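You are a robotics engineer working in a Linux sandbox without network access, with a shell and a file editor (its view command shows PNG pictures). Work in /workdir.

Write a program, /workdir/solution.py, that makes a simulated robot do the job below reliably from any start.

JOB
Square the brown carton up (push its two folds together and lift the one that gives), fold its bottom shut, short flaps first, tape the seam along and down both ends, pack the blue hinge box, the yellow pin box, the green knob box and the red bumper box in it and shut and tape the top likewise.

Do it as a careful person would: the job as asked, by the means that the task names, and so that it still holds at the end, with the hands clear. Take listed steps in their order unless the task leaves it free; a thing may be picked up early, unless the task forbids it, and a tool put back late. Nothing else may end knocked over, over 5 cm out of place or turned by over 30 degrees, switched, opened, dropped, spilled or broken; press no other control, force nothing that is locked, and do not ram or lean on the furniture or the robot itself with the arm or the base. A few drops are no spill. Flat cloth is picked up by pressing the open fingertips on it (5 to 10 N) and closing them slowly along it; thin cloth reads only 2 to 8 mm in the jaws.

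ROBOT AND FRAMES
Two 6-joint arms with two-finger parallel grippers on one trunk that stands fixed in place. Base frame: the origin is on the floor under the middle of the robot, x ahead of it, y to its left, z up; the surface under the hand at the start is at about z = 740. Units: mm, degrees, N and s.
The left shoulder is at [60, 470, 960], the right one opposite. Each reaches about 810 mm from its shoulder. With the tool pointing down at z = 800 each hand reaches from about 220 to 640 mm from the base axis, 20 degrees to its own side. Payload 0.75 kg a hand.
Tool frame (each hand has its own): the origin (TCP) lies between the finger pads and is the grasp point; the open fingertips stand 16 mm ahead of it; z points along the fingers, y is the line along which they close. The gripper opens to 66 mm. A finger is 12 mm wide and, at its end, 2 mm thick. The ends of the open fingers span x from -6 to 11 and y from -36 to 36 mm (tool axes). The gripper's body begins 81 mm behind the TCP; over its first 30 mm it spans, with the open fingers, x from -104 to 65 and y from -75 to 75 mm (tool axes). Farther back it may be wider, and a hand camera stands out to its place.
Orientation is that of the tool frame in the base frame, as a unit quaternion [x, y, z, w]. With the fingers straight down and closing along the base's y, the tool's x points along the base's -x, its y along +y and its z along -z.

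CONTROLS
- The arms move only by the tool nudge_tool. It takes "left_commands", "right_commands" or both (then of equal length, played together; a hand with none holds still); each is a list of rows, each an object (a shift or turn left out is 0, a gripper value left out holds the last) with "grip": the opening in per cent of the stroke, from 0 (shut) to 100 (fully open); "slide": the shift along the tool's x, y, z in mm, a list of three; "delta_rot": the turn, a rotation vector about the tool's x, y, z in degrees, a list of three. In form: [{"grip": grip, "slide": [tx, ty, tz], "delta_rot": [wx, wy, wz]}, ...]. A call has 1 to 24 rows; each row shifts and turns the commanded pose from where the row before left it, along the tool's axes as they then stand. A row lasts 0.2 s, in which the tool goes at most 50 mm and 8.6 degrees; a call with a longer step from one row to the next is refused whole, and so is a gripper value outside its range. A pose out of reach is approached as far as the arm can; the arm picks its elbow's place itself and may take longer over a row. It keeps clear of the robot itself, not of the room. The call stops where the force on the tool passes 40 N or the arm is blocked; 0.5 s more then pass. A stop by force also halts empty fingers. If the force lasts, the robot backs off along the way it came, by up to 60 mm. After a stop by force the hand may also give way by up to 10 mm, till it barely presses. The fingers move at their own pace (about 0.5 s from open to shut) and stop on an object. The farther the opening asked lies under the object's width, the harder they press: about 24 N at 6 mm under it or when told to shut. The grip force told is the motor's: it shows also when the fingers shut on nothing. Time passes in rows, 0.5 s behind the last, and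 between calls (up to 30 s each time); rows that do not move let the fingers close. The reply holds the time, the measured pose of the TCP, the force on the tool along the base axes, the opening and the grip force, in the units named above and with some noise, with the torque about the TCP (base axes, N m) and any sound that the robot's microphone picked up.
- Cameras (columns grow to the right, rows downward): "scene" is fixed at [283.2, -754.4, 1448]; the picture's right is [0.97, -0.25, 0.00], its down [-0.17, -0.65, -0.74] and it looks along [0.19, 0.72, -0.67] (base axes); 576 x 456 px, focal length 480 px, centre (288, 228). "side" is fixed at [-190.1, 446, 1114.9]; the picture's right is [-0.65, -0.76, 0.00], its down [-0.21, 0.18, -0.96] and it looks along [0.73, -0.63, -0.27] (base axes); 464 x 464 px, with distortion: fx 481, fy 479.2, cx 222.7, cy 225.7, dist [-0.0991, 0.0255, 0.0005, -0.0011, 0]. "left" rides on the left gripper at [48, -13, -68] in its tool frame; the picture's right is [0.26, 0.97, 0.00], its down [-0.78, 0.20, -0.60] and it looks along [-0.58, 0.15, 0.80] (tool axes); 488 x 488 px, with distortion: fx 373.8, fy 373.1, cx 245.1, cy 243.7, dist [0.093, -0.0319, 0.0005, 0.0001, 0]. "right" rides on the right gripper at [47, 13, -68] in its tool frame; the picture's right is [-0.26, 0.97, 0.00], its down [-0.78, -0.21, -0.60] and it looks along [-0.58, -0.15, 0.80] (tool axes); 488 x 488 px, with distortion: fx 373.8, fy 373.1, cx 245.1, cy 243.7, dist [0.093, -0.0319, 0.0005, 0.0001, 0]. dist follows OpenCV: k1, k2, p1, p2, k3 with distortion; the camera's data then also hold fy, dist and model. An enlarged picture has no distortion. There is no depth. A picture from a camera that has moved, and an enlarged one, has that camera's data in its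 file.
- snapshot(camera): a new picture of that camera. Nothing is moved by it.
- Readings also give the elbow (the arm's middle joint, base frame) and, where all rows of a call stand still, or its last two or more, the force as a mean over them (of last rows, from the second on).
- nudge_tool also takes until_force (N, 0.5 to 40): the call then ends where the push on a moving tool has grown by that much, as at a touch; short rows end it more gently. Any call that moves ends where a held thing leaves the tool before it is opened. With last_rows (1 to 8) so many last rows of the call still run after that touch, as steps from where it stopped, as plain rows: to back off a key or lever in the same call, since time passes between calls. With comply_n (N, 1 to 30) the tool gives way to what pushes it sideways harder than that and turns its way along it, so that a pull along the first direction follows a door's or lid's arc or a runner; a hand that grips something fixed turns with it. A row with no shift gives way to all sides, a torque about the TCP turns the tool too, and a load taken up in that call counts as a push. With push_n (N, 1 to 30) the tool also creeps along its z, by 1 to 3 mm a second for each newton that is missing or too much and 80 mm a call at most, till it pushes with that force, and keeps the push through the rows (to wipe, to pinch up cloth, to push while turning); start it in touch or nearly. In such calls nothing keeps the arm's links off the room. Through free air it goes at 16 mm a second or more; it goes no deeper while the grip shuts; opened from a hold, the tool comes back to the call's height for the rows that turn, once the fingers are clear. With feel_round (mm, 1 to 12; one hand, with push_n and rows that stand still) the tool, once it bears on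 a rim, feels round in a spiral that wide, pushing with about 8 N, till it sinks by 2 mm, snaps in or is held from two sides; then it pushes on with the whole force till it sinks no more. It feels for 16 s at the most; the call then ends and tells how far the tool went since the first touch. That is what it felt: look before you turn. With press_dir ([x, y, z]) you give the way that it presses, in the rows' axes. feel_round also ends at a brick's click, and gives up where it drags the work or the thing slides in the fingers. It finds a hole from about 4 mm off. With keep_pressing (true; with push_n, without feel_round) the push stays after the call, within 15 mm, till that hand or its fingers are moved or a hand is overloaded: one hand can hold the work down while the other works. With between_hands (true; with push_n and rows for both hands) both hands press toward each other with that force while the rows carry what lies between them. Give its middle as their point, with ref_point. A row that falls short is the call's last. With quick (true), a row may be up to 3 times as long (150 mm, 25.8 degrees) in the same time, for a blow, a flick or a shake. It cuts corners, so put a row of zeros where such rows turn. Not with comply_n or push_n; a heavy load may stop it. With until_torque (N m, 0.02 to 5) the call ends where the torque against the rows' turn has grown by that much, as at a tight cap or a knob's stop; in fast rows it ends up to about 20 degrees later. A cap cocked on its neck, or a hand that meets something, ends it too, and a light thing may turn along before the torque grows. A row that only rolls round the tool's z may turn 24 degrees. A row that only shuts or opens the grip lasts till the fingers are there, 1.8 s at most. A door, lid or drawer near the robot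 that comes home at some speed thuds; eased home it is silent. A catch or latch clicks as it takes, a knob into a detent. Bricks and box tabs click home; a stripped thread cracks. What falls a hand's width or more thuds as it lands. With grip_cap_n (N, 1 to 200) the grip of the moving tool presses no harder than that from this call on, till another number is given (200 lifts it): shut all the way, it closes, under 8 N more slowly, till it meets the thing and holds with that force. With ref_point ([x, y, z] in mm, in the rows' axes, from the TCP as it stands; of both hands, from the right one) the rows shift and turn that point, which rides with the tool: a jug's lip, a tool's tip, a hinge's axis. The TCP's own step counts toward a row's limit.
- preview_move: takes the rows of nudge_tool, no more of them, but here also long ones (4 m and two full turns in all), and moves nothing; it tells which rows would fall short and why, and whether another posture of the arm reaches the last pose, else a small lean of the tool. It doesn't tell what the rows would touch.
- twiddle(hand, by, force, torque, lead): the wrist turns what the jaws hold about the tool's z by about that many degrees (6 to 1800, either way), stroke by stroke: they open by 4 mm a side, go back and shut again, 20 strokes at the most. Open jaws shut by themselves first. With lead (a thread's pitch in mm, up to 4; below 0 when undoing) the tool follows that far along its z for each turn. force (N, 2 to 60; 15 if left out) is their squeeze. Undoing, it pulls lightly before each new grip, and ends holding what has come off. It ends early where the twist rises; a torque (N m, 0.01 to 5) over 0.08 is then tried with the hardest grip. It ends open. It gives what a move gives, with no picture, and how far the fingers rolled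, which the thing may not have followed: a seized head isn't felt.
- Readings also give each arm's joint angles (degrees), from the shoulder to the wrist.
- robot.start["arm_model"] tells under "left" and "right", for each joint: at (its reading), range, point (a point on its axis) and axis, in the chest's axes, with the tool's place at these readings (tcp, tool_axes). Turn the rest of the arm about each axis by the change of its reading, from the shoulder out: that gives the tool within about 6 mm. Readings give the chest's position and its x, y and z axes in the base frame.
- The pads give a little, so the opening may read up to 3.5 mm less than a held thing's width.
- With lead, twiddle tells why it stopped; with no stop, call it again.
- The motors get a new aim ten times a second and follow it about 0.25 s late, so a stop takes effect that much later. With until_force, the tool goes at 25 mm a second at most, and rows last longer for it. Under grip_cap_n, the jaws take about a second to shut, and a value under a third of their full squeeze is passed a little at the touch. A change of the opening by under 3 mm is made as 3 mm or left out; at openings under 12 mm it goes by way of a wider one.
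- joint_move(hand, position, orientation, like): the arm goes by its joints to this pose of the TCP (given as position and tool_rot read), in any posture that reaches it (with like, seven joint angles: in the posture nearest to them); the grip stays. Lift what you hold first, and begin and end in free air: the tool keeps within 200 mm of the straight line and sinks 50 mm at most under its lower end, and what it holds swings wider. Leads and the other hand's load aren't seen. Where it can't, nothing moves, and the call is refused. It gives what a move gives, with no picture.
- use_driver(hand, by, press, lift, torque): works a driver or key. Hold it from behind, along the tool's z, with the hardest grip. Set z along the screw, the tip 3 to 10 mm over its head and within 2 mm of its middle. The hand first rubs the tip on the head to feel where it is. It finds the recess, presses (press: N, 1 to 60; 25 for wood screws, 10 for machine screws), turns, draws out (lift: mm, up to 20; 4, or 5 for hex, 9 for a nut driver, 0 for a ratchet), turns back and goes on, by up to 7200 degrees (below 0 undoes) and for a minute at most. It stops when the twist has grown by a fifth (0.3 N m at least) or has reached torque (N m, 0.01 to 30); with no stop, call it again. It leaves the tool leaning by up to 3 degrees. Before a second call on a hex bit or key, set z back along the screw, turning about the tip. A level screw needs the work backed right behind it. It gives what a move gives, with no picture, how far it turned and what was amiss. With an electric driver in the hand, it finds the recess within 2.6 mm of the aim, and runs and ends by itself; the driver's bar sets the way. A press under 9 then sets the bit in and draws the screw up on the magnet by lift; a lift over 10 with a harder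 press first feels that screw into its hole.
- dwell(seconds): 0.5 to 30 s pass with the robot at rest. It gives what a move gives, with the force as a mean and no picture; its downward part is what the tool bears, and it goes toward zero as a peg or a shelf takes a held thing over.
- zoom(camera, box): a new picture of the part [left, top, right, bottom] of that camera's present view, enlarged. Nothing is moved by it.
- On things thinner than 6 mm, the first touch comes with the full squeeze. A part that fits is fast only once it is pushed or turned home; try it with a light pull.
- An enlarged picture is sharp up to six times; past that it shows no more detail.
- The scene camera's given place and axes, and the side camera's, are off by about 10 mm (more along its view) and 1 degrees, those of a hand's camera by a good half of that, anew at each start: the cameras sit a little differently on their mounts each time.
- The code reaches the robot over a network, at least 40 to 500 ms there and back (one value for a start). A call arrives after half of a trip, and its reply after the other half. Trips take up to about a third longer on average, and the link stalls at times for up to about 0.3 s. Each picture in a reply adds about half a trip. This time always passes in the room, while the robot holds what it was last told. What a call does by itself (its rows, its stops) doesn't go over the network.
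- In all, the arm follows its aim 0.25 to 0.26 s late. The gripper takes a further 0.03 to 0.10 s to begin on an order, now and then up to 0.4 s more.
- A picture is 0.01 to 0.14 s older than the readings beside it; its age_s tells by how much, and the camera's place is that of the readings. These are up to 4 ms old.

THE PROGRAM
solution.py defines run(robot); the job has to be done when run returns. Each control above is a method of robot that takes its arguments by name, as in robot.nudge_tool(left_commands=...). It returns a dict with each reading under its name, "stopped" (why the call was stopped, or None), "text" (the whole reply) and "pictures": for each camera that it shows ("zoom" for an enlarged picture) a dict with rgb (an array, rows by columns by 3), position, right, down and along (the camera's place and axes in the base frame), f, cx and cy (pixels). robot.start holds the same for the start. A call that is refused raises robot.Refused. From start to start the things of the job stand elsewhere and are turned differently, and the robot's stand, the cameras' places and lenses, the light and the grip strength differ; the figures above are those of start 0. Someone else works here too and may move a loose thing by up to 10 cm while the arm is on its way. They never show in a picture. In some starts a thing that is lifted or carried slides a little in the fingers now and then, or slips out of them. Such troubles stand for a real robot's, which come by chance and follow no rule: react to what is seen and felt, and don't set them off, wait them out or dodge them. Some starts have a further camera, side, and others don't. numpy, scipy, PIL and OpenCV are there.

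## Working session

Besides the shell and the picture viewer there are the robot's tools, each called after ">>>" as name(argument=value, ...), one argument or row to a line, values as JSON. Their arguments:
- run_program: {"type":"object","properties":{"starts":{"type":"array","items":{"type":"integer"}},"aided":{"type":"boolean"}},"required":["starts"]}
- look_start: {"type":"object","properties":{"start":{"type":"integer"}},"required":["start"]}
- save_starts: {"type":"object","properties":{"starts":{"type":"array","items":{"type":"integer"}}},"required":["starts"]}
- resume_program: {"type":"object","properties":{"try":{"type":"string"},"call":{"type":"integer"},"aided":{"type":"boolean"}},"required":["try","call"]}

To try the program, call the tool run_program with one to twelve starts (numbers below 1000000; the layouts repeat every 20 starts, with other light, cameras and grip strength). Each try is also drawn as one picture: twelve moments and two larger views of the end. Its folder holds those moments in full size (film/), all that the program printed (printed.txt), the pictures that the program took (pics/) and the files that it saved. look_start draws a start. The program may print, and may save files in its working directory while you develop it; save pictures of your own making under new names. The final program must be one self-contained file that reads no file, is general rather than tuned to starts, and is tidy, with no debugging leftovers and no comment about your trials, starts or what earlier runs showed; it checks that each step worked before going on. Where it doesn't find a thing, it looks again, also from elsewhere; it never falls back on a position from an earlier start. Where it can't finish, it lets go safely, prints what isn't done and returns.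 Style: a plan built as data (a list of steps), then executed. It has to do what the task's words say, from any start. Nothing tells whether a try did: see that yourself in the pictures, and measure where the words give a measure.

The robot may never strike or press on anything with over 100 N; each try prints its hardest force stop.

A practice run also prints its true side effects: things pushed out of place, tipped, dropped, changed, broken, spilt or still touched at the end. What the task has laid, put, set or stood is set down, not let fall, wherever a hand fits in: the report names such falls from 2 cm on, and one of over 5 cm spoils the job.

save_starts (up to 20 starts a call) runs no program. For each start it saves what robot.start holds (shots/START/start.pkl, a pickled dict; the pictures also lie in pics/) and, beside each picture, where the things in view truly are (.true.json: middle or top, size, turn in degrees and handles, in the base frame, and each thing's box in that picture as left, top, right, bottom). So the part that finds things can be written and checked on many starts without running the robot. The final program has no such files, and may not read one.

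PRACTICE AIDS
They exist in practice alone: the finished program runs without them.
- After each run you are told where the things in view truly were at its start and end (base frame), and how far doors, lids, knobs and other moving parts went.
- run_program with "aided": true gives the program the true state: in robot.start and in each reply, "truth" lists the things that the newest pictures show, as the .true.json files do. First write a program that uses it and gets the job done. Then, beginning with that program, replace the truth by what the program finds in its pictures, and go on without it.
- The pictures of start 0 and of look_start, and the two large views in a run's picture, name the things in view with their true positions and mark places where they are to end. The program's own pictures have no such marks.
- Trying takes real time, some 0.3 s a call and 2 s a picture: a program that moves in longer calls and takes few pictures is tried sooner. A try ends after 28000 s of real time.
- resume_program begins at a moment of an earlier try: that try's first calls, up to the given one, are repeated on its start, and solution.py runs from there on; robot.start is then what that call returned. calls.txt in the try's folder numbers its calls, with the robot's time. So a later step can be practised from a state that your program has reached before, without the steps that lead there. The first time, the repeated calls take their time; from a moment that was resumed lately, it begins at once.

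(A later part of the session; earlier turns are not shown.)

>>> run_program(
  starts=[3,4,6,7],
  aided=true,
)

```text
start 3: the program ran to its end; ended at 1397 s after 835 calls; force stops 0; side effects: spares carton back top is still touched; spares carton front top is still touched; picture: runs/089_start3/film.png
truly, at the start (base frame, mm): brown carton middle [427.0, -151.0, 742.0], turned -87.0 degrees; blue hinge box middle [378.0, 180.0, 769.0], turned -83.0 degrees; brown carton inside top [382.0, -153.0, 828.0], turned -87.0 degrees; yellow pin box middle [392.0, 66.0, 764.0], turned -83.0 degrees; green knob box middle [467.0, 191.0, 769.0], turned -83.0 degrees; red bumper box middle [481.0, 76.0, 761.0], turned -83.0 degrees; spares board middle [429.0, 131.0, 744.0], turned -83.0 degrees; brown carton left bottom flap middle [336.0, -120.0, 749.0], turned to 0.0 degrees (shut 90.0, open 0.0); brown carton front bottom flap middle [333.0, -155.0, 742.0], turned to 0.0 degrees (shut 90.0, open 0.0); brown carton left wall middle [425.0, -116.0, 749.0], turned to 2.0 degrees (shut 90.0, open 0.0); brown carton back bottom flap middle [341.0, -325.0, 752.0], turned to 0.0 degrees (shut 90.0, open 0.0); brown carton left top flap middle [515.0, -112.0, 749.0], turned to 0.0 degrees (shut 90.0, open 0.0); brown carton back wall middle [435.0, -320.0, 752.0], turned to 178.0 degrees (shut 90.0, open 0.0); brown carton front top flap middle [521.0, -146.0, 742.0], turned to 0.0 degrees (shut 90.0, open 0.0); brown carton right bottom flap middle [347.0, -360.0, 745.0], turned to -0.0 degrees (shut 90.0, open 0.0); brown carton back top flap middle [528.0, -316.0, 752.0], turned to 0.0 degrees (shut 90.0, open 0.0)
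truly, at the end (base frame, mm): brown carton middle [451.0, -146.0, 792.0], turned -49.0 degrees; blue hinge box middle [395.0, -166.0, 766.0], turned -47.0 degrees; brown carton inside top [386.0, -204.0, 748.0], turned -49.0 degrees; yellow pin box middle [403.0, -276.0, 762.0], turned -49.0 degrees; green knob box middle [341.0, -206.0, 767.0], turned -48.0 degrees; red bumper box middle [457.0, -228.0, 760.0], turned -48.0 degrees; brown carton left top flap middle [336.0, -146.0, 839.0], turned to 90.0 degrees (shut 90.0, open 0.0); brown carton front top flap middle [419.0, -175.0, 843.0], turned to 90.3 degrees (shut 90.0, open 0.0); brown carton back top flap middle [356.0, -236.0, 843.0], turned to 90.2 degrees (shut 90.0, open 0.0); brown carton left wall middle [307.0, -114.0, 792.0], turned to 88.6 degrees (shut 90.0, open 0.0); brown carton left bottom flap middle [336.0, -146.0, 745.0], turned to 89.7 degrees (shut 90.0, open 0.0); brown carton front bottom flap middle [419.0, -175.0, 742.0], turned to 90.0 degrees (shut 90.0, open 0.0); brown carton back wall middle [324.0, -264.0, 792.0], turned to 91.4 degrees (shut 90.0, open 0.0); brown carton right top flap middle [439.0, -265.0, 839.0], turned to 90.0 degrees (shut 90.0, open 0.0); brown carton back bottom flap middle [356.0, -236.0, 742.0], turned to 90.0 degrees (shut 90.0, open 0.0); brown carton right bottom flap middle [439.0, -265.0, 745.0], turned to 89.7 degrees (shut 90.0, open 0.0)
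truly, parts that move: brown carton left bottom flap turns from 90 (shut) to 0 (open) degrees: 0 at the start, 0 to 126.2 on the way, 89.7 at the end; brown carton front bottom flap turns from 90 (shut) to 0 (open) degrees: 0 at the start, -0.2 to 90.3 on the way, 90 at the end; brown carton left wall turns from 90 (shut) to 0 (open) degrees: 2 at the start, 2 to 135 on the way, 88.6 at the end; brown carton back bottom flap turns from 90 (shut) to 0 (open) degrees: 0 at the start, -0.5 to 90.4 on the way, 90 at the end; brown carton left top flap turns from 90 (shut) to 0 (open) degrees: 0 at the start, -1.8 to 115.4 on the way, 90 at the end; brown carton back wall turns from 90 (shut) to 0 (open) degrees: 178 at the start, 45 to 178 on the way, 91.4 at the end; brown carton front top flap turns from 90 (shut) to 0 (open) degrees: 0 at the start, -5.2 to 90.3 on the way, 90.3 at the end; brown carton right bottom flap turns from 90 (shut) to 0 (open) degrees: -0 at the start, -0 to 132.5 on the way, 89.7 at the end
   #364 STOPPED: stopped in row 3 (left hand): the held thing left the tool; the commanded pose is now the measured one
Could not fetch the blue hinge box: stopped in row 3 (left hand): the held thing left the tool; the commanded pose is now the measured one.
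   #525 STOPPED: stopped in row 5 (right hand): the held thing left the tool; the commanded pose is now the measured one
Could not pack the green knob box: stopped in row 5 (right hand): the held thing left the tool; the commanded pose is now the measured one.
Could not tape the top's last end: the blade does not cut the tape.
Could not take the tape gun: the tape gun is not to be seen as it should be.
end 835 [388, -205, 792] yaw131 k-1 u[90, 90, 90, 90]

start 4: the program ran to its end; ended at 1069 s after 591 calls; force stops 0; side effects: none; picture: runs/089_start4/film.png
truly, at the start (base frame, mm): brown carton middle [453.0, -137.0, 742.0], turned -90.0 degrees; blue hinge box middle [404.0, 186.0, 769.0], turned -92.0 degrees; brown carton inside top [409.0, -137.0, 828.0], turned -90.0 degrees; yellow pin box middle [400.0, 71.0, 764.0], turned -92.0 degrees; green knob box middle [494.0, 183.0, 769.0], turned -92.0 degrees; red bumper box middle [490.0, 68.0, 761.0], turned -92.0 degrees; brown carton left bottom flap middle [364.0, -102.0, 749.0], turned to 0.0 degrees (shut 90.0, open 0.0); brown carton front bottom flap middle [360.0, -137.0, 742.0], turned to 0.0 degrees (shut 90.0, open 0.0); brown carton left wall middle [454.0, -102.0, 749.0], turned to 2.0 degrees (shut 90.0, open 0.0); brown carton back bottom flap middle [358.0, -307.0, 752.0], turned to 0.0 degrees (shut 90.0, open 0.0); spares board middle [447.0, 130.0, 744.0], turned -92.0 degrees; brown carton back wall middle [452.0, -307.0, 752.0], turned to 178.0 degrees (shut 90.0, open 0.0); brown carton right bottom flap middle [362.0, -342.0, 745.0], turned to -0.0 degrees (shut 90.0, open 0.0); brown carton left top flap middle [544.0, -103.0, 749.0], turned to 0.0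 degrees (shut 90.0, open 0.0); brown carton front top flap middle [547.0, -138.0, 742.0], turned to 0.0 degrees (shut 90.0, open 0.0); brown carton right wall middle [452.0, -343.0, 745.0], turned to 2.0 degrees (shut 90.0, open 0.0)
truly, at the end (base frame, mm): brown carton middle [461.0, -153.0, 792.0], turned -53.0 degrees; blue hinge box middle [405.0, -174.0, 766.0], turned -50.0 degrees; brown carton inside top [392.0, -205.0, 748.0], turned -53.0 degrees; yellow pin box middle [311.0, 22.0, 755.0], turned -53.0 degrees; green knob box middle [494.0, 183.0, 769.0], turned -92.0 degrees; red bumper box middle [490.0, 68.0, 761.0], turned -92.0 degrees; brown carton left top flap middle [320.0, -109.0, 882.0], turned to -1.0 degrees (shut 90.0, open 0.0); brown carton left wall middle [321.0, -110.0, 792.0], turned to 87.7 degrees (shut 90.0, open 0.0); brown carton left bottom flap middle [348.0, -143.0, 746.0], turned to 89.9 degrees (shut 90.0, open 0.0); brown carton back top flap middle [327.0, -261.0, 886.0], turned to 1.2 degrees (shut 90.0, open 0.0); brown carton front top flap middle [461.0, -154.0, 886.0], turned to 1.2 degrees (shut 90.0, open 0.0); brown carton back wall middle [326.0, -262.0, 792.0], turned to 92.3 degrees (shut 90.0, open 0.0); brown carton back bottom flap middle [361.0, -236.0, 742.0], turned to 90.2 degrees (shut 90.0, open 0.0); brown carton front bottom flap middle [427.0, -179.0, 742.0], turned to 90.1 degrees (shut 90.0, open 0.0); spares board middle [447.0, 130.0, 744.0], turned -92.0 degrees; brown carton right top flap middle [466.0, -305.0, 882.0], turned to 0.0 degrees (shut 90.0, open 0.0)
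truly, parts that move: brown carton left bottom flap turns from 90 (shut) to 0 (open) degrees: 0 at the start, 0 to 131.7 on the way, 89.9 at the end; brown carton front bottom flap turns from 90 (shut) to 0 (open) degrees: 0 at the start, -0.8 to 90.4 on the way, 90.1 at the end; brown carton left wall turns from 90 (shut) to 0 (open) degrees: 2 at the start, 2 to 135 on the way, 87.7 at the end; brown carton back bottom flap turns from 90 (shut) to 0 (open) degrees: 0 at the start, -0.9 to 90.4 on the way, 90.2 at the end; brown carton back wall turns from 90 (shut) to 0 (open) degrees: 178 at the start, 45 to 178 on the way, 92.3 at the end; brown carton right bottom flap turns from 90 (shut) to 0 (open) degrees: -0 at the start, -0 to 132 on the way, 89.9 at the end; brown carton left top flap turns from 90 (shut) to 0 (open) degrees: 0 at the start, -1 to 0 on the way, -1 at the end; brown carton front top flap turns from 90 (shut) to 0 (open) degrees: 0 at the start, -1.2 to 12.8 on the way, 1.2 at the end
Could not tape the bottom's seam: the tape does not take on the seam.
Could not tape the bottom's seam: the tape does not take on the seam.
Could not pack the yellow pin box: the right hand cannot reach [302.  29. 858.].
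Could not pack the yellow pin box: the right hand cannot reach [310.  30. 858.].
end 591 [394, -208, 792] yaw127 k-2 u[-1, 1, 0, 1]

start 6: the program ran to its end; ended at 598 s after 308 calls; force stops 4, the hardest at 40 N; side effects: spares carton is still touched; spares carton right is still touched; spares carton left is still touched; picture: runs/089_start6/film.png
truly, at the start (base frame, mm): brown carton middle [458.0, -142.0, 742.0], turned -89.0 degrees; blue hinge box middle [367.0, 197.0, 769.0], turned -74.0 degrees; brown carton inside top [414.0, -143.0, 828.0], turned -89.0 degrees; yellow pin box middle [398.0, 87.0, 764.0], turned -74.0 degrees; green knob box middle [454.0, 222.0, 769.0], turned -74.0 degrees; red bumper box middle [485.0, 111.0, 761.0], turned -74.0 degrees; brown carton left bottom flap middle [367.0, -109.0, 749.0], turned to 0.0 degrees (shut 90.0, open 0.0); brown carton front bottom flap middle [364.0, -144.0, 742.0], turned to 0.0 degrees (shut 90.0, open 0.0); spares board middle [425.0, 156.0, 744.0], turned -74.0 degrees; brown carton left wall middle [457.0, -107.0, 749.0], turned to 2.0 degrees (shut 90.0, open 0.0); brown carton back bottom flap middle [368.0, -314.0, 752.0], turned to 0.0 degrees (shut 90.0, open 0.0); brown carton right bottom flap middle [373.0, -349.0, 745.0], turned to -0.0 degrees (shut 90.0, open 0.0); brown carton left top flap middle [547.0, -105.0, 749.0], turned to 0.0 degrees (shut 90.0, open 0.0); brown carton back wall middle [462.0, -312.0, 752.0], turned to 178.0 degrees (shut 90.0, open 0.0); brown carton front top flap middle [552.0, -140.0, 742.0], turned to 0.0 degrees (shut 90.0, open 0.0)
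truly, at the end (base frame, mm): brown carton middle [354.0, -149.0, 743.0], turned -83.0 degrees; blue hinge box middle [367.0, 198.0, 769.0], turned -74.0 degrees; brown carton inside top [310.0, -154.0, 830.0], turned -83.0 degrees; yellow pin box middle [398.0, 87.0, 764.0], turned -74.0 degrees; green knob box middle [454.0, 222.0, 769.0], turned -74.0 degrees; red bumper box middle [485.0, 111.0, 761.0], turned -74.0 degrees; brown carton right wall middle [380.0, -353.0, 748.0], turned to 2.0 degrees (shut 90.0, open 0.0); brown carton left wall middle [349.0, -115.0, 749.0], turned to 2.0 degrees (shut 90.0, open 0.0); brown carton back wall middle [376.0, -318.0, 754.0], turned to 178.0 degrees (shut 90.0, open 0.0); brown carton right top flap middle [470.0, -341.0, 748.0], turned to -0.0 degrees (shut 90.0, open 0.0); brown carton right bottom flap middle [291.0, -364.0, 748.0], turned to -0.1 degrees (shut 90.0, open 0.0); brown carton left bottom flap middle [260.0, -126.0, 749.0], turned to 0.3 degrees (shut 90.0, open 0.0); brown carton left top flap middle [439.0, -103.0, 749.0], turned to 0.2 degrees (shut 90.0, open 0.0); brown carton back top flap middle [469.0, -306.0, 754.0], turned to 0.3 degrees (shut 90.0, open 0.0); brown carton back bottom flap middle [283.0, -330.0, 754.0], turned to 0.3 degrees (shut 90.0, open 0.0); red tape gun middle [467.0, -533.0, 769.0], turned 4.0 degrees
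truly, parts that move: brown carton left bottom flap turns from 90 (shut) to 0 (open) degrees: 0 at the start, 0 to 0.3 on the way, 0.3 at the end; brown carton front bottom flap turns from 90 (shut) to 0 (open) degrees: 0 at the start, 0 to 0.1 on the way, 0 at the end; brown carton left wall turns from 90 (shut) to 0 (open) degrees: 2 at the start, 2 to 2.1 on the way, 2 at the end; brown carton back bottom flap turns from 90 (shut) to 0 (open) degrees: 0 at the start, 0 to 0.3 on the way, 0.3 at the end; brown carton right bottom flap turns from 90 (shut) to 0 (open) degrees: -0 at the start, -0.1 to 0.1 on the way, -0.1 at the end; brown carton left top flap turns from 90 (shut) to 0 (open) degrees: 0 at the start, 0 to 0.2 on the way, 0.2 at the end; brown carton back wall turns from 90 (shut) to 0 (open) degrees: 178 at the start, 177.9 to 178 on the way, 178 at the end; brown carton front top flap turns from 90 (shut) to 0 (open) degrees: 0 at the start, 0 to 0 on the way, 0 at the end
   #97 STOPPED: stopped in row 5 (left hand): the force on the tool passed its limit at 40 N (the readings are from after the stop); the commanded pose is now the measured one
Could not square the carton up: stopped in row 5 (left hand): the force on the tool passed its limit at 40 N (the readings are from after the stop); the commanded pose is now the measured one.
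   #140 STOPPED: stopped in row 5 (left hand): the force on the tool passed its limit at 40 N (the readings are from after the stop); the commanded pose is now the measured one
Could not square the carton up: stopped in row 5 (left hand): the force on the tool passed its limit at 40 N (the readings are from after the stop); the commanded pose is now the measured one.
   #217 STOPPED: stopped in row 5 (left hand): the force on the tool passed its limit at 40 N (the readings are from after the stop); the commanded pose is now the measured one
Could not square the carton up: stopped in row 5 (left hand): the force on the tool passed its limit at 40 N (the readings are from after the stop); the commanded pose is now the measured one.
   #308 STOPPED: stopped in row 5 (left hand): the force on the tool passed its limit at 40 N (the readings are from after the stop); the commanded pose is now the measured one
Could not square the carton up: stopped in row 5 (left hand): the force on the tool passed its limit at 40 N (the readings are from after the stop); the commanded pose is now the measured one.
end 308 [365, -234, 748] yaw97 k88 u[0, 0, 0, 0]

start 7: the program ran to its end; ended at 567 s after 299 calls; force stops 0; side effects: spares carton front bottom is still touched; picture: runs/089_start7/film.png
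truly, at the start (base frame, mm): brown carton middle [435.0, -149.0, 742.0], turned -89.0 degrees; blue hinge box middle [399.0, 187.0, 769.0], turned -92.0 degrees; brown carton inside top [391.0, -150.0, 828.0], turned -89.0 degrees; yellow pin box middle [395.0, 73.0, 764.0], turned -92.0 degrees; green knob box middle [489.0, 184.0, 769.0], turned -92.0 degrees; red bumper box middle [485.0, 69.0, 761.0], turned -92.0 degrees; spares board middle [442.0, 131.0, 744.0], turned -92.0 degrees; brown carton front bottom flap middle [342.0, -150.0, 742.0], turned to 0.0 degrees (shut 90.0, open 0.0); brown carton left bottom flap middle [345.0, -115.0, 749.0], turned to 0.0 degrees (shut 90.0, open 0.0); brown carton left wall middle [435.0, -114.0, 749.0], turned to 2.0 degrees (shut 90.0, open 0.0); brown carton back bottom flap middle [344.0, -320.0, 752.0], turned to 0.0 degrees (shut 90.0, open 0.0); brown carton back wall middle [437.0, -319.0, 752.0], turned to 178.0 degrees (shut 90.0, open 0.0); brown carton right bottom flap middle [348.0, -355.0, 745.0], turned to -0.0 degrees (shut 90.0, open 0.0); brown carton left top flap middle [525.0, -113.0, 749.0], turned to 0.0 degrees (shut 90.0, open 0.0); brown carton front top flap middle [529.0, -148.0, 742.0], turned to 0.0 degrees (shut 90.0, open 0.0); brown carton right wall middle [438.0, -354.0, 745.0], turned to 2.0 degrees (shut 90.0, open 0.0)
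truly, at the end (base frame, mm): brown carton middle [318.0, -341.0, 876.0], turned -9.0 degrees; blue hinge box middle [399.0, 187.0, 769.0], turned -92.0 degrees; brown carton inside top [332.0, -256.0, 921.0], turned -9.0 degrees; yellow pin box middle [395.0, 73.0, 764.0], turned -92.0 degrees; green knob box middle [489.0, 184.0, 769.0], turned -92.0 degrees; red bumper box middle [485.0, 69.0, 761.0], turned -92.0 degrees; brown carton front bottom flap middle [325.0, -299.0, 927.0], turned to 90.3 degrees (shut 90.0, open 0.0); brown carton right bottom flap middle [413.0, -267.0, 923.0], turned to 90.1 degrees (shut 90.0, open 0.0); brown carton back bottom flap middle [347.0, -205.0, 953.0], turned to 53.2 degrees (shut 90.0, open 0.0); brown carton left bottom flap middle [257.0, -245.0, 923.0], turned to 90.0 degrees (shut 90.0, open 0.0); brown carton right wall middle [455.0, -276.0, 876.0], turned to 87.7 degrees (shut 90.0, open 0.0); brown carton back wall middle [353.0, -171.0, 876.0], turned to 92.3 degrees (shut 90.0, open 0.0); brown carton left wall middle [215.0, -236.0, 876.0], turned to 87.7 degrees (shut 90.0, open 0.0); brown carton front top flap middle [318.0, -339.0, 783.0], turned to 2.8 degrees (shut 90.0, open 0.0); brown carton right top flap middle [455.0, -276.0, 787.0], turned to 0.0 degrees (shut 90.0, open 0.0); brown carton back top flap middle [353.0, -172.0, 783.0], turned to 1.0 degrees (shut 90.0, open 0.0)
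truly, parts that move: brown carton front bottom flap turns from 90 (shut) to 0 (open) degrees: 0 at the start, -0.8 to 90.3 on the way, 90.3 at the end; brown carton left bottom flap turns from 90 (shut) to 0 (open) degrees: 0 at the start, 0 to 130.1 on the way, 90 at the end; brown carton left wall turns from 90 (shut) to 0 (open) degrees: 2 at the start, 2 to 135 on the way, 87.7 at the end; brown carton back bottom flap turns from 90 (shut) to 0 (open) degrees: 0 at the start, 0 to 90.3 on the way, 53.2 at the end; brown carton back wall turns from 90 (shut) to 0 (open) degrees: 178 at the start, 45 to 178 on the way, 92.3 at the end; brown carton right bottom flap turns from 90 (shut) to 0 (open) degrees: -0 at the start, -0 to 132.2 on the way, 90.1 at the end; brown carton left top flap turns from 90 (shut) to 0 (open) degrees: 0 at the start, -0.1 to 0 on the way, -0.1 at the end; brown carton front top flap turns from 90 (shut) to 0 (open) degrees: 0 at the start, -0.1 to 12.2 on the way, 2.8 at the end
Could not fold the bottom's far flap: the far flap does not fold.
Could not fold the bottom's near flap: the left hand cannot reach [ 290. -237.  971.].
Could not hold the bottom's short flaps flat: the fingers miss the short flaps' edges.
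Could not hold the bottom's short flaps flat: the fingers miss the short flaps' edges.
end 299 [335, -256, 876] yaw171 k2 u[90, 90, 90, 53]
```

```bash
cd /workdir; ls; wc -l src/*.py
```

```text
cal
dev
old
pics
runs
shots
solution.py
src
start0
tmp
   149 src/00_head.py
   432 src/10_arm.py
   146 src/20_calib.py
   208 src/30_things.py
   188 src/35_fit.py
   173 src/40_see.py
   302 src/50_erect.py
   170 src/55_shut.py
   228 src/60_tape.py
    72 src/65_pack.py
   116 src/90_plan.py
  2184 total
# NOTES (dev only)
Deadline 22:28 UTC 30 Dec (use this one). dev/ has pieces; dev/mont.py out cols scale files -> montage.
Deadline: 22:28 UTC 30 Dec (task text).
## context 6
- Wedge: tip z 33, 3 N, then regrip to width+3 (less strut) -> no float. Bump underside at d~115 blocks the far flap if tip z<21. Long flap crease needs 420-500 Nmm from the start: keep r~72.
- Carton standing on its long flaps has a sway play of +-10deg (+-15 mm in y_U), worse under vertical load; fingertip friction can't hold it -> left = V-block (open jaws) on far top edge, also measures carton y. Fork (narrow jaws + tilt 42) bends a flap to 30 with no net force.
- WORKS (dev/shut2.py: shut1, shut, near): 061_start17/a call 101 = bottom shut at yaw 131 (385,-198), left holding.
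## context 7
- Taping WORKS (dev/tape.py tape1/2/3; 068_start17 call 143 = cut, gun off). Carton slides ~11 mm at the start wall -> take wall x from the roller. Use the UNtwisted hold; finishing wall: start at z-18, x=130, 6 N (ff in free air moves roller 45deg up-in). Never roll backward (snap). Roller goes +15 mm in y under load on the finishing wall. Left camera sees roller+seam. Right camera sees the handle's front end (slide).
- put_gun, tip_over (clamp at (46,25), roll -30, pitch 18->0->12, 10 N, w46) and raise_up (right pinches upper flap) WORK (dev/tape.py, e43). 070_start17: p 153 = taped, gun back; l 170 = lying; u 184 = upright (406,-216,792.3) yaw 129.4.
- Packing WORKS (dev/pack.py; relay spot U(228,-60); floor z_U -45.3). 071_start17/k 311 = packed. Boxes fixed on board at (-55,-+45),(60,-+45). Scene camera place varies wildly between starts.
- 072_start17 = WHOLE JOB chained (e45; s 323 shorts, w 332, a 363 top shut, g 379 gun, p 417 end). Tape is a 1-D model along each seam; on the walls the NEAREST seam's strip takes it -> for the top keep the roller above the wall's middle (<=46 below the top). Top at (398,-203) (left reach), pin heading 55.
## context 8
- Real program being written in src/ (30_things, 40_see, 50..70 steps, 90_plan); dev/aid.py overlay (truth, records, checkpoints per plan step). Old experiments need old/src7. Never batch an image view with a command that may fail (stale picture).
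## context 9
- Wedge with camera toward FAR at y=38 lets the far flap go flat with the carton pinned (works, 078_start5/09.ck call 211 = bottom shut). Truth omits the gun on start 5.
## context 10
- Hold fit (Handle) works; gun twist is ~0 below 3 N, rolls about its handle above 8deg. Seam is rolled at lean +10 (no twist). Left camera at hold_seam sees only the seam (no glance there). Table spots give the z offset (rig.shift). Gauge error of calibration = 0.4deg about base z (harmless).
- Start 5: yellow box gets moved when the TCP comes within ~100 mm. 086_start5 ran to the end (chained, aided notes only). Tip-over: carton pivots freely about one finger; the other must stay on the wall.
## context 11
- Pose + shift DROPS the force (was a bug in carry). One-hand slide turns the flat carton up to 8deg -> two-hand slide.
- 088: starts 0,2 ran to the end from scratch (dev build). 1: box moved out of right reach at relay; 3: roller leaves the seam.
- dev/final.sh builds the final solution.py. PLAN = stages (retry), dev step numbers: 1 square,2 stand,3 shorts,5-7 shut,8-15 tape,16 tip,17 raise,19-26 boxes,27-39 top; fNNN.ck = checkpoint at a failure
```

```bash
cd /workdir; cat dev/b.sh dev/final.sh; cat dev/aid.py; ls runs 2>/dev/null | tail; ls -d */ | head -30
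```

```text
#!/bin/bash
# dev/b.sh "RESUME=..;LAST=..;TRUTH=.." [extra files]  -> solution.py (dev build)
cd /workdir; S="$1"; shift
{ cat src/*.py dev/aid.py "$@"; echo "RESUME=None; LAST=99; PICTURES=True; TRUTH=('things','carton','gun','box','hold')"; echo "$S"; } > solution.py
python3 -m pyflakes solution.py 2>/dev/null | grep -v "redefinition\|imported but" | head; python3 -c "compile(open('solution.py').read(),'s','exec')"
#!/bin/bash
# dev/final.sh [out] -> the self-contained program
cd /workdir; OUT=${1:-solution.py}
cat src/*.py | grep -v '^\s*\(if .*: \)\?note(\|folds.job = job' > $OUT
python3 -m pyflakes $OUT; python3 -c "compile(open('$OUT').read(),'s','exec')"; wc -l $OUT


# ---- development overlay
import os, pickle, time, sys, warnings
warnings.filterwarnings('ignore', 'Optimal')
np.set_printoptions(precision=1, suppress=True, linewidth=200)
DRY = 'dry' in globals()
class Counting:
    def __init__(s, robot, n=0):
        s._r = robot; s.n = n; s.start = robot.start; s.Refused = robot.Refused; s.truth = robot.start.get('truth'); s.peak = 0
    def __getattr__(s, name):
        f = getattr(s._r, name)
        def g(**kw):
            s.n += 1; r = f(**kw)
            if r.get('truth'): s.truth = r['truth']
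            s.peak = max([s.peak] + [norm(r[h + '_wrist_force']) for h in HANDS if h + '_wrist_force' in r])
            if r.get('stopped'): say(f'   #{s.n} STOPPED: {r["stopped"]}', True)
            for k in r:
                if 'sound' in k or 'heard' in k: say(f'   #{s.n} {k} {r[k]}')
            odd = [l for l in r.get('text', '').splitlines() if not l.startswith(('clock', 'left', 'right', 'chest', 'heard', 'truth', 'stops so far')) and name in ('nudge_tool', 'joint_move')]
            if odd and not r.get('stopped'): say(f'   #{s.n} text: {str(odd)[:300]}')
            return r
        return g
def say(s, loud=False):
    s = s.replace(', ', ',')
    if DRY: return
    with open('notes.txt', 'a') as f: f.write(s + '\n')
    if loud: print(s)
class _P(pickle.Pickler):
    def persistent_id(s, o):
        if isinstance(o, type) and globals().get(o.__name__) is o and o.__name__ != 'Rotation': return 'c:' + o.__name__
        if isinstance(o, Counting): return 'robot'
        if isinstance(o, np.ndarray) and o.dtype == np.uint8 and o.ndim == 3: return b'png' + cv2.imencode('.png', o)[1].tobytes()
def dump(name, job, obj):
    if DRY: return
    with open(name, 'wb') as f: pickle.dump(job.rig.robot.n, f); _P(f, 4).dump(obj)
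def undump(path, robot=None):
    with open(path, 'rb') as f:
        n = pickle.load(f); c = Counting(robot, n) if robot else None
        class U(pickle.Unpickler):
            def persistent_load(s, i):
                if isinstance(i, bytes): return cv2.imdecode(np.frombuffer(i[3:], np.uint8), 1)
                return c if i == 'robot' else globals()[i[2:]]
        return U(f).load()
def short_names(truth): return {t['name'].replace('brown carton ', '').replace('brown ', ''): t for t in truth or []}
def things(job): return short_names(job.rig.robot.truth)
def true_carton(T, guess):
    th = 90.
    for n in ('left wall', 'right wall'):
        if n in T: th = T[n]['now']
    if 'back wall' in T: th = 180 - T['back wall']['now']
    d = vec(-cos(th), sin(th), 0); n = vec(sin(th), cos(th), 0)
    W = {'front': -85 * d - Y * 1.75, 'back': 85 * d + Y * 1.75, 'left': 120 * X + 1.75 * n, 'right': -120 * X - 1.75 * n}
    A = []; B = []
    for k, w in W.items():
        t = T.get('carton' if k == 'front' else k + ' wall')
        if t: A.append(w); B.append(t['centre'])
        for e, s in (('top', 1), ('bottom', -1)):
            t = T.get(f'{k} {e} flap')
            if t: A.append(w + Z * s * (50.6 if k in ('front', 'back') else 47)); B.append(t['pivot'])
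    if len(A) < 3: return None
    A = np.array(A); B = np.array(B); R = Rotation.align_vectors(B - B.mean(0), A - A.mean(0))[0].as_matrix()
    K = Pose(B.mean(0) - R @ A.mean(0), R)
    top = guess is not None and np.mean(guess.lower) > 45
    names = ('left', 'back', 'right', 'front') if top else ('left', 'front', 'right', 'back')
    upper = [T.get(f"{k} {'top' if top else 'bottom'} flap", {}).get('now', guess.upper[i] if guess else 0) for i, k in enumerate(names)]
    return Carton(K if top else K @ Pose(R=rx(180)), th - 90 if top else 90 - th, upper, 90. if top else 0.)
def level(P):
    if abs(P.R[2, 2]) > .7: return placed(*P.p, P.yaw)
    return placed(*P.p, P.yaw, -90)
def true_hold(job, T, twisted=False):
    t = T.get('red tape gun')
    if t is None: return None
    P = job.rig.pose('right').inv(); c = P(t['centre']); d = c - P(t['handles'][0])
    w = -unit(np.cross(d, Y)); u = turn(-w * atan2(17, 93.4)) @ unit(d); H = Pose(c, np.column_stack([u, np.cross(w, u), w]))
    v = H.R[:, 1]
    return H if twisted else H.turned(np.degrees(np.cross(v, np.sign(v[1]) * Y)), np.zeros(3))
def true_flat(t): return placed(*t['centre'][:2], t['foot_top_z'][0], t['yaw'])
def force(rig, h):
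    arm = rig.arms[h]; q = arm.read_joints(rig.reply); aim = arm.joints(rig.sent[h], rig.aim[h])
    if aim is None: return np.zeros(3)
    J = np.column_stack([arm.give(q + arm.zero, e) for e in np.eye(3)]); d = aim - q - arm.sag(q + arm.zero) - arm.FRICTION * rig.trend[h]
    w = 1 / (arm.FRICTION + 0.1); return np.linalg.lstsq(J * w[:, None], d * w, rcond=None)[0]
def ints(v): return str(np.round(v).astype(int).tolist())
def record(job, kind, view, **more):
    dump(f'see_{job.rig.robot.n:03d}_{kind}.pk', job, dict(job=job, view=view, truth=job.rig.robot.truth, **more))
def note(job, text, *cams):
    rig = job.rig
    if DRY: return
    T = things(job); s = f'#{rig.robot.n} {text}'
    for h in HANDS:
        if norm(rig.joints(h) - rig.PARKED[h]) > 9 and norm(rig.pose(h).p - job.carton.pose.p) < 450: s += f" {h[0].upper()}e{ints(rig.pose(h).p - rig.aimed(h).p)} f{ints(force(rig, h))} w{rig.width(h):.0f}"
    c = true_carton(T, job.carton)
    if c:
        s += f" | d{ints(job.carton.pose.R.T @ (c.pose.p - job.carton.pose.p))} r{ints(turn_of(job.carton.pose.R.T @ c.pose.R))} k{c.skew:.0f} u{ints(c.upper)}"
    if c and text.startswith('tips'):
        s += ''.join(f" {h[0]}{ints(c.pose.inv()(rig.pose(h)([vec(3, k * (rig.width(h) / 2 + 1), 16) for k in (1, -1)])))}" for h in HANDS if not rig.parked(h)) + f' low{corners(c.solids())[:, 2].min() - TABLE:.0f}'
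    if job.hold is not None and true_hold(job, T) and c:
        H = true_hold(job, T, True); g = true_hold(job, T).inv(); G = rig.pose('right') @ H; u = c.pose.R.T @ G.R[:, 0]
        s += f" | roller{ints(c.pose.inv()(G(Gun.ROLLER)) - Carton.LID * Z)} lean{atan2(-u[0], -u[2]):.0f}"
    for n, b in job.boxes.items():
        if n not in rig.blocks and n in T and c and text in ('set down', 'out'): s += f" {n[0]}{ints(c.pose.inv()(T[n]['centre']))}t{T[n]['tilt']}"
    say(s)
    if PICTURES:
        for h in cams: record(job, 'note' + h[0], rig.look(h), text=text)
def show_state(job):
    T = things(job); c = true_carton(T, job.carton)
    return f"{ints(c.pose.p)} yaw{c.pose.yaw:.0f} k{c.skew:.0f} u{ints(c.upper)}" if c else ''
REAL = {k: globals().get(k) for k in ('recognise', 'fit_hold', 'fit_joint_zeros', 'standing_board')}
JOB = []
def true_pose(job, thing):
    T = things(job)
    if thing.name == 'carton':
        c = true_carton(T, thing); return c and c.pose
    t = T.get('red tape gun' if thing.name == 'tape gun' else thing.name)
    return t and true_flat(t) + 29 * Z * (thing.name == 'tape gun')
def recognise(picture, thing, around=None, to_beat=0.):
    job = JOB[0]
    if DRY:
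        if around is not None: thing.pose = level(true_pose(job, thing) or placed(470, -560, 769, 5))
        return 0 if to_beat else 0.5
    record(job, thing.name.split()[0], picture.view, thing=thing, around=around); before = thing.pose; t = time.time()
    ok = REAL['recognise'](picture, thing, around, to_beat); P = true_pose(job, thing)
    if not ok and around is not None: return ok
    s = f'#{job.rig.robot.n} saw {thing.name.split()[0]} q{ok:.2f} at{ints(thing.pose.p)} {thing.pose.yaw:.0f}'
    if around is None: s += f' moved{ints((thing.pose.p - before.p)[:2])} {wrap(thing.pose.yaw - before.yaw):.0f}'
    if P: s += f' err{ints(thing.pose.p - P.p)} {wrap(thing.pose.yaw - P.yaw, 180):.1f}'
    if P and thing.name == 'carton': c = true_carton(things(job), thing); s += f' k{thing.skew:.0f}/{c.skew:.0f} u{ints(thing.upper)}/{ints(c.upper)}'
    say(s); return ok
def fit_hold(job, view):
    if DRY: return job.hold
    record(job, 'hold', view)
    H = REAL['fit_hold'](job, view); g = job.hold.inv()
    note(job, f"hold{ints(g.p)} phi{atan2(-g.R[2, 2], g.R[0, 2]):.0f} " + (f"tw{np.degrees(np.arcsin(H.inv().R[0, 1])):.0f} roller{ints((job.carton.pose.inv() @ job.rig.pose('right') @ H)(Gun.ROLLER) - Carton.LID * Z)}" if H else 'LOST')); return H
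def fit_joint_zeros(rig, views, pairs):
    if DRY: return {'a': 999}
    n = REAL['fit_joint_zeros'](rig, views, pairs); dump('survey.pk', JOB[0], dict(job=JOB[0], views=views, pairs=pairs))
    say(f"   calibrated {n} {rig.arms['left'].zero} {rig.arms['right'].zero}"); return n
def standing_board(spots):
    if DRY: return Thing(Pose((615, -230, 740), ry(18)), cuboid((0, -240, -5), (120, 240, 285)))
    b = REAL['standing_board'](spots); c = corners(b.solids()) if b.parts else np.zeros((1, 3)); say(f'   board {ints(c.min(0))} {ints(c.max(0))}'); return b
_glance = glance
def glance(job, thing, hand):
    if DRY: return True
    rig = job.rig; look = rig.look; before = thing.pose; seen = []
    rig.look = lambda h: seen.append(look(h)) or seen[0]
    was = copy(thing); ok = _glance(job, thing, hand); del rig.look; P = true_pose(job, thing)
    record(job, 'glance', seen[0], thing=was)
    say(f'#{rig.robot.n} glance {thing.name.split()[0]} {ok} q{Picture(seen[0]).quality(thing):.2f} moved{ints(thing.pose.p - before.p)} {wrap(thing.pose.yaw - before.yaw):.0f}' + (f' err{ints(thing.pose.p - P.p)} {wrap(thing.pose.yaw - P.yaw, 180):.1f}' if P else ''))
    return ok
if DRY: unrolling = lambda rig: True
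_tape_shows = tape_shows
def tape_shows(picture, carton, points):
    if DRY: return True
    ok = _tape_shows(picture, carton, points); m, *s = [picture.redness(carton.pose(points + y * Y)) for y in (0, 40, -40)]
    say(f'   tape {ok} {ints(100 * (m - np.max(s, 0)))}'); return ok
class Enough(Exception): pass
_run, _let_go, _PLAN = run, let_go, PLAN
def let_go(job):
    say(f'#{job.rig.robot.n} let go'); note(job, 'failed')
    if not DRY: dump(f'f{job.rig.robot.n}.ck', job, (job, NOW[0], 'fail'))
    if DRY or len(FAILS) > MAXFAIL: raise Enough
    _let_go(job); note(job, 'let go done')
NOW = [0]; FAILS = []; MAXFAIL = 3
def run(robot):
    global PLAN, Job
    first, failed = 0, ()
    if RESUME:
        job, first, *failed = undump(f'/workdir/runs/{RESUME}.ck', robot); job.rig.robot.truth = job.rig.reply.get('truth')
        if DRY: dry.rig = job.rig
    else: job = Job(Counting(robot))
    JOB[:] = [job]
    exec(globals().get('PATCH', ''))
    first = globals().get('FIRST', first); skip = [first]
    def wrapped(i, what, step):
        def f(job, *arguments):
            if i < skip[0]: return
            skip[0] = 0; NOW[0] = i
            if failed: failed.clear(); raise Failed('resumed')
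            if i >= LAST: raise Enough
            say(f'== {i} {what}'); t = time.time(); job.rig.robot.peak = 0
            try: step(job, *arguments)
            except (Failed, robot.Refused) as why:
                FAILS.append(i); say(f'FAILED {i} {what} at #{job.rig.robot.n}: {why}')
                if DRY: print('FAILED', i, what, why)
                raise
            if DRY: return dry_tell(job, f'{i} {what}')
            job.rig.wait(); dump(f'{i + 1:02d}.ck', job, (job, i + 1))
            say(f'-- {i + 1:02d}.ck call {job.rig.robot.n} {time.time() - t:.0f}s peak{job.rig.robot.peak:.0f} {show_state(job)}')
        return f
    count = iter(range(999)); PLAN = [[(what, wrapped(next(count), what, step), *a) for what, step, *a in stage] for stage in _PLAN]
    cls = Job
    class Job_:
        def __new__(c, robot): globals()['Job'] = cls; return job
    Job = Job_
    try: _run(robot)
    except Enough: pass
    print('end', job.rig.robot.n, show_state(job))
087_start0
087_start1
088_start0
088_start1
088_start2
088_start3
089_start3
089_start4
089_start6
089_start7
cal/
dev/
old/
pics/
runs/
shots/
src/
start0/
tmp/
```

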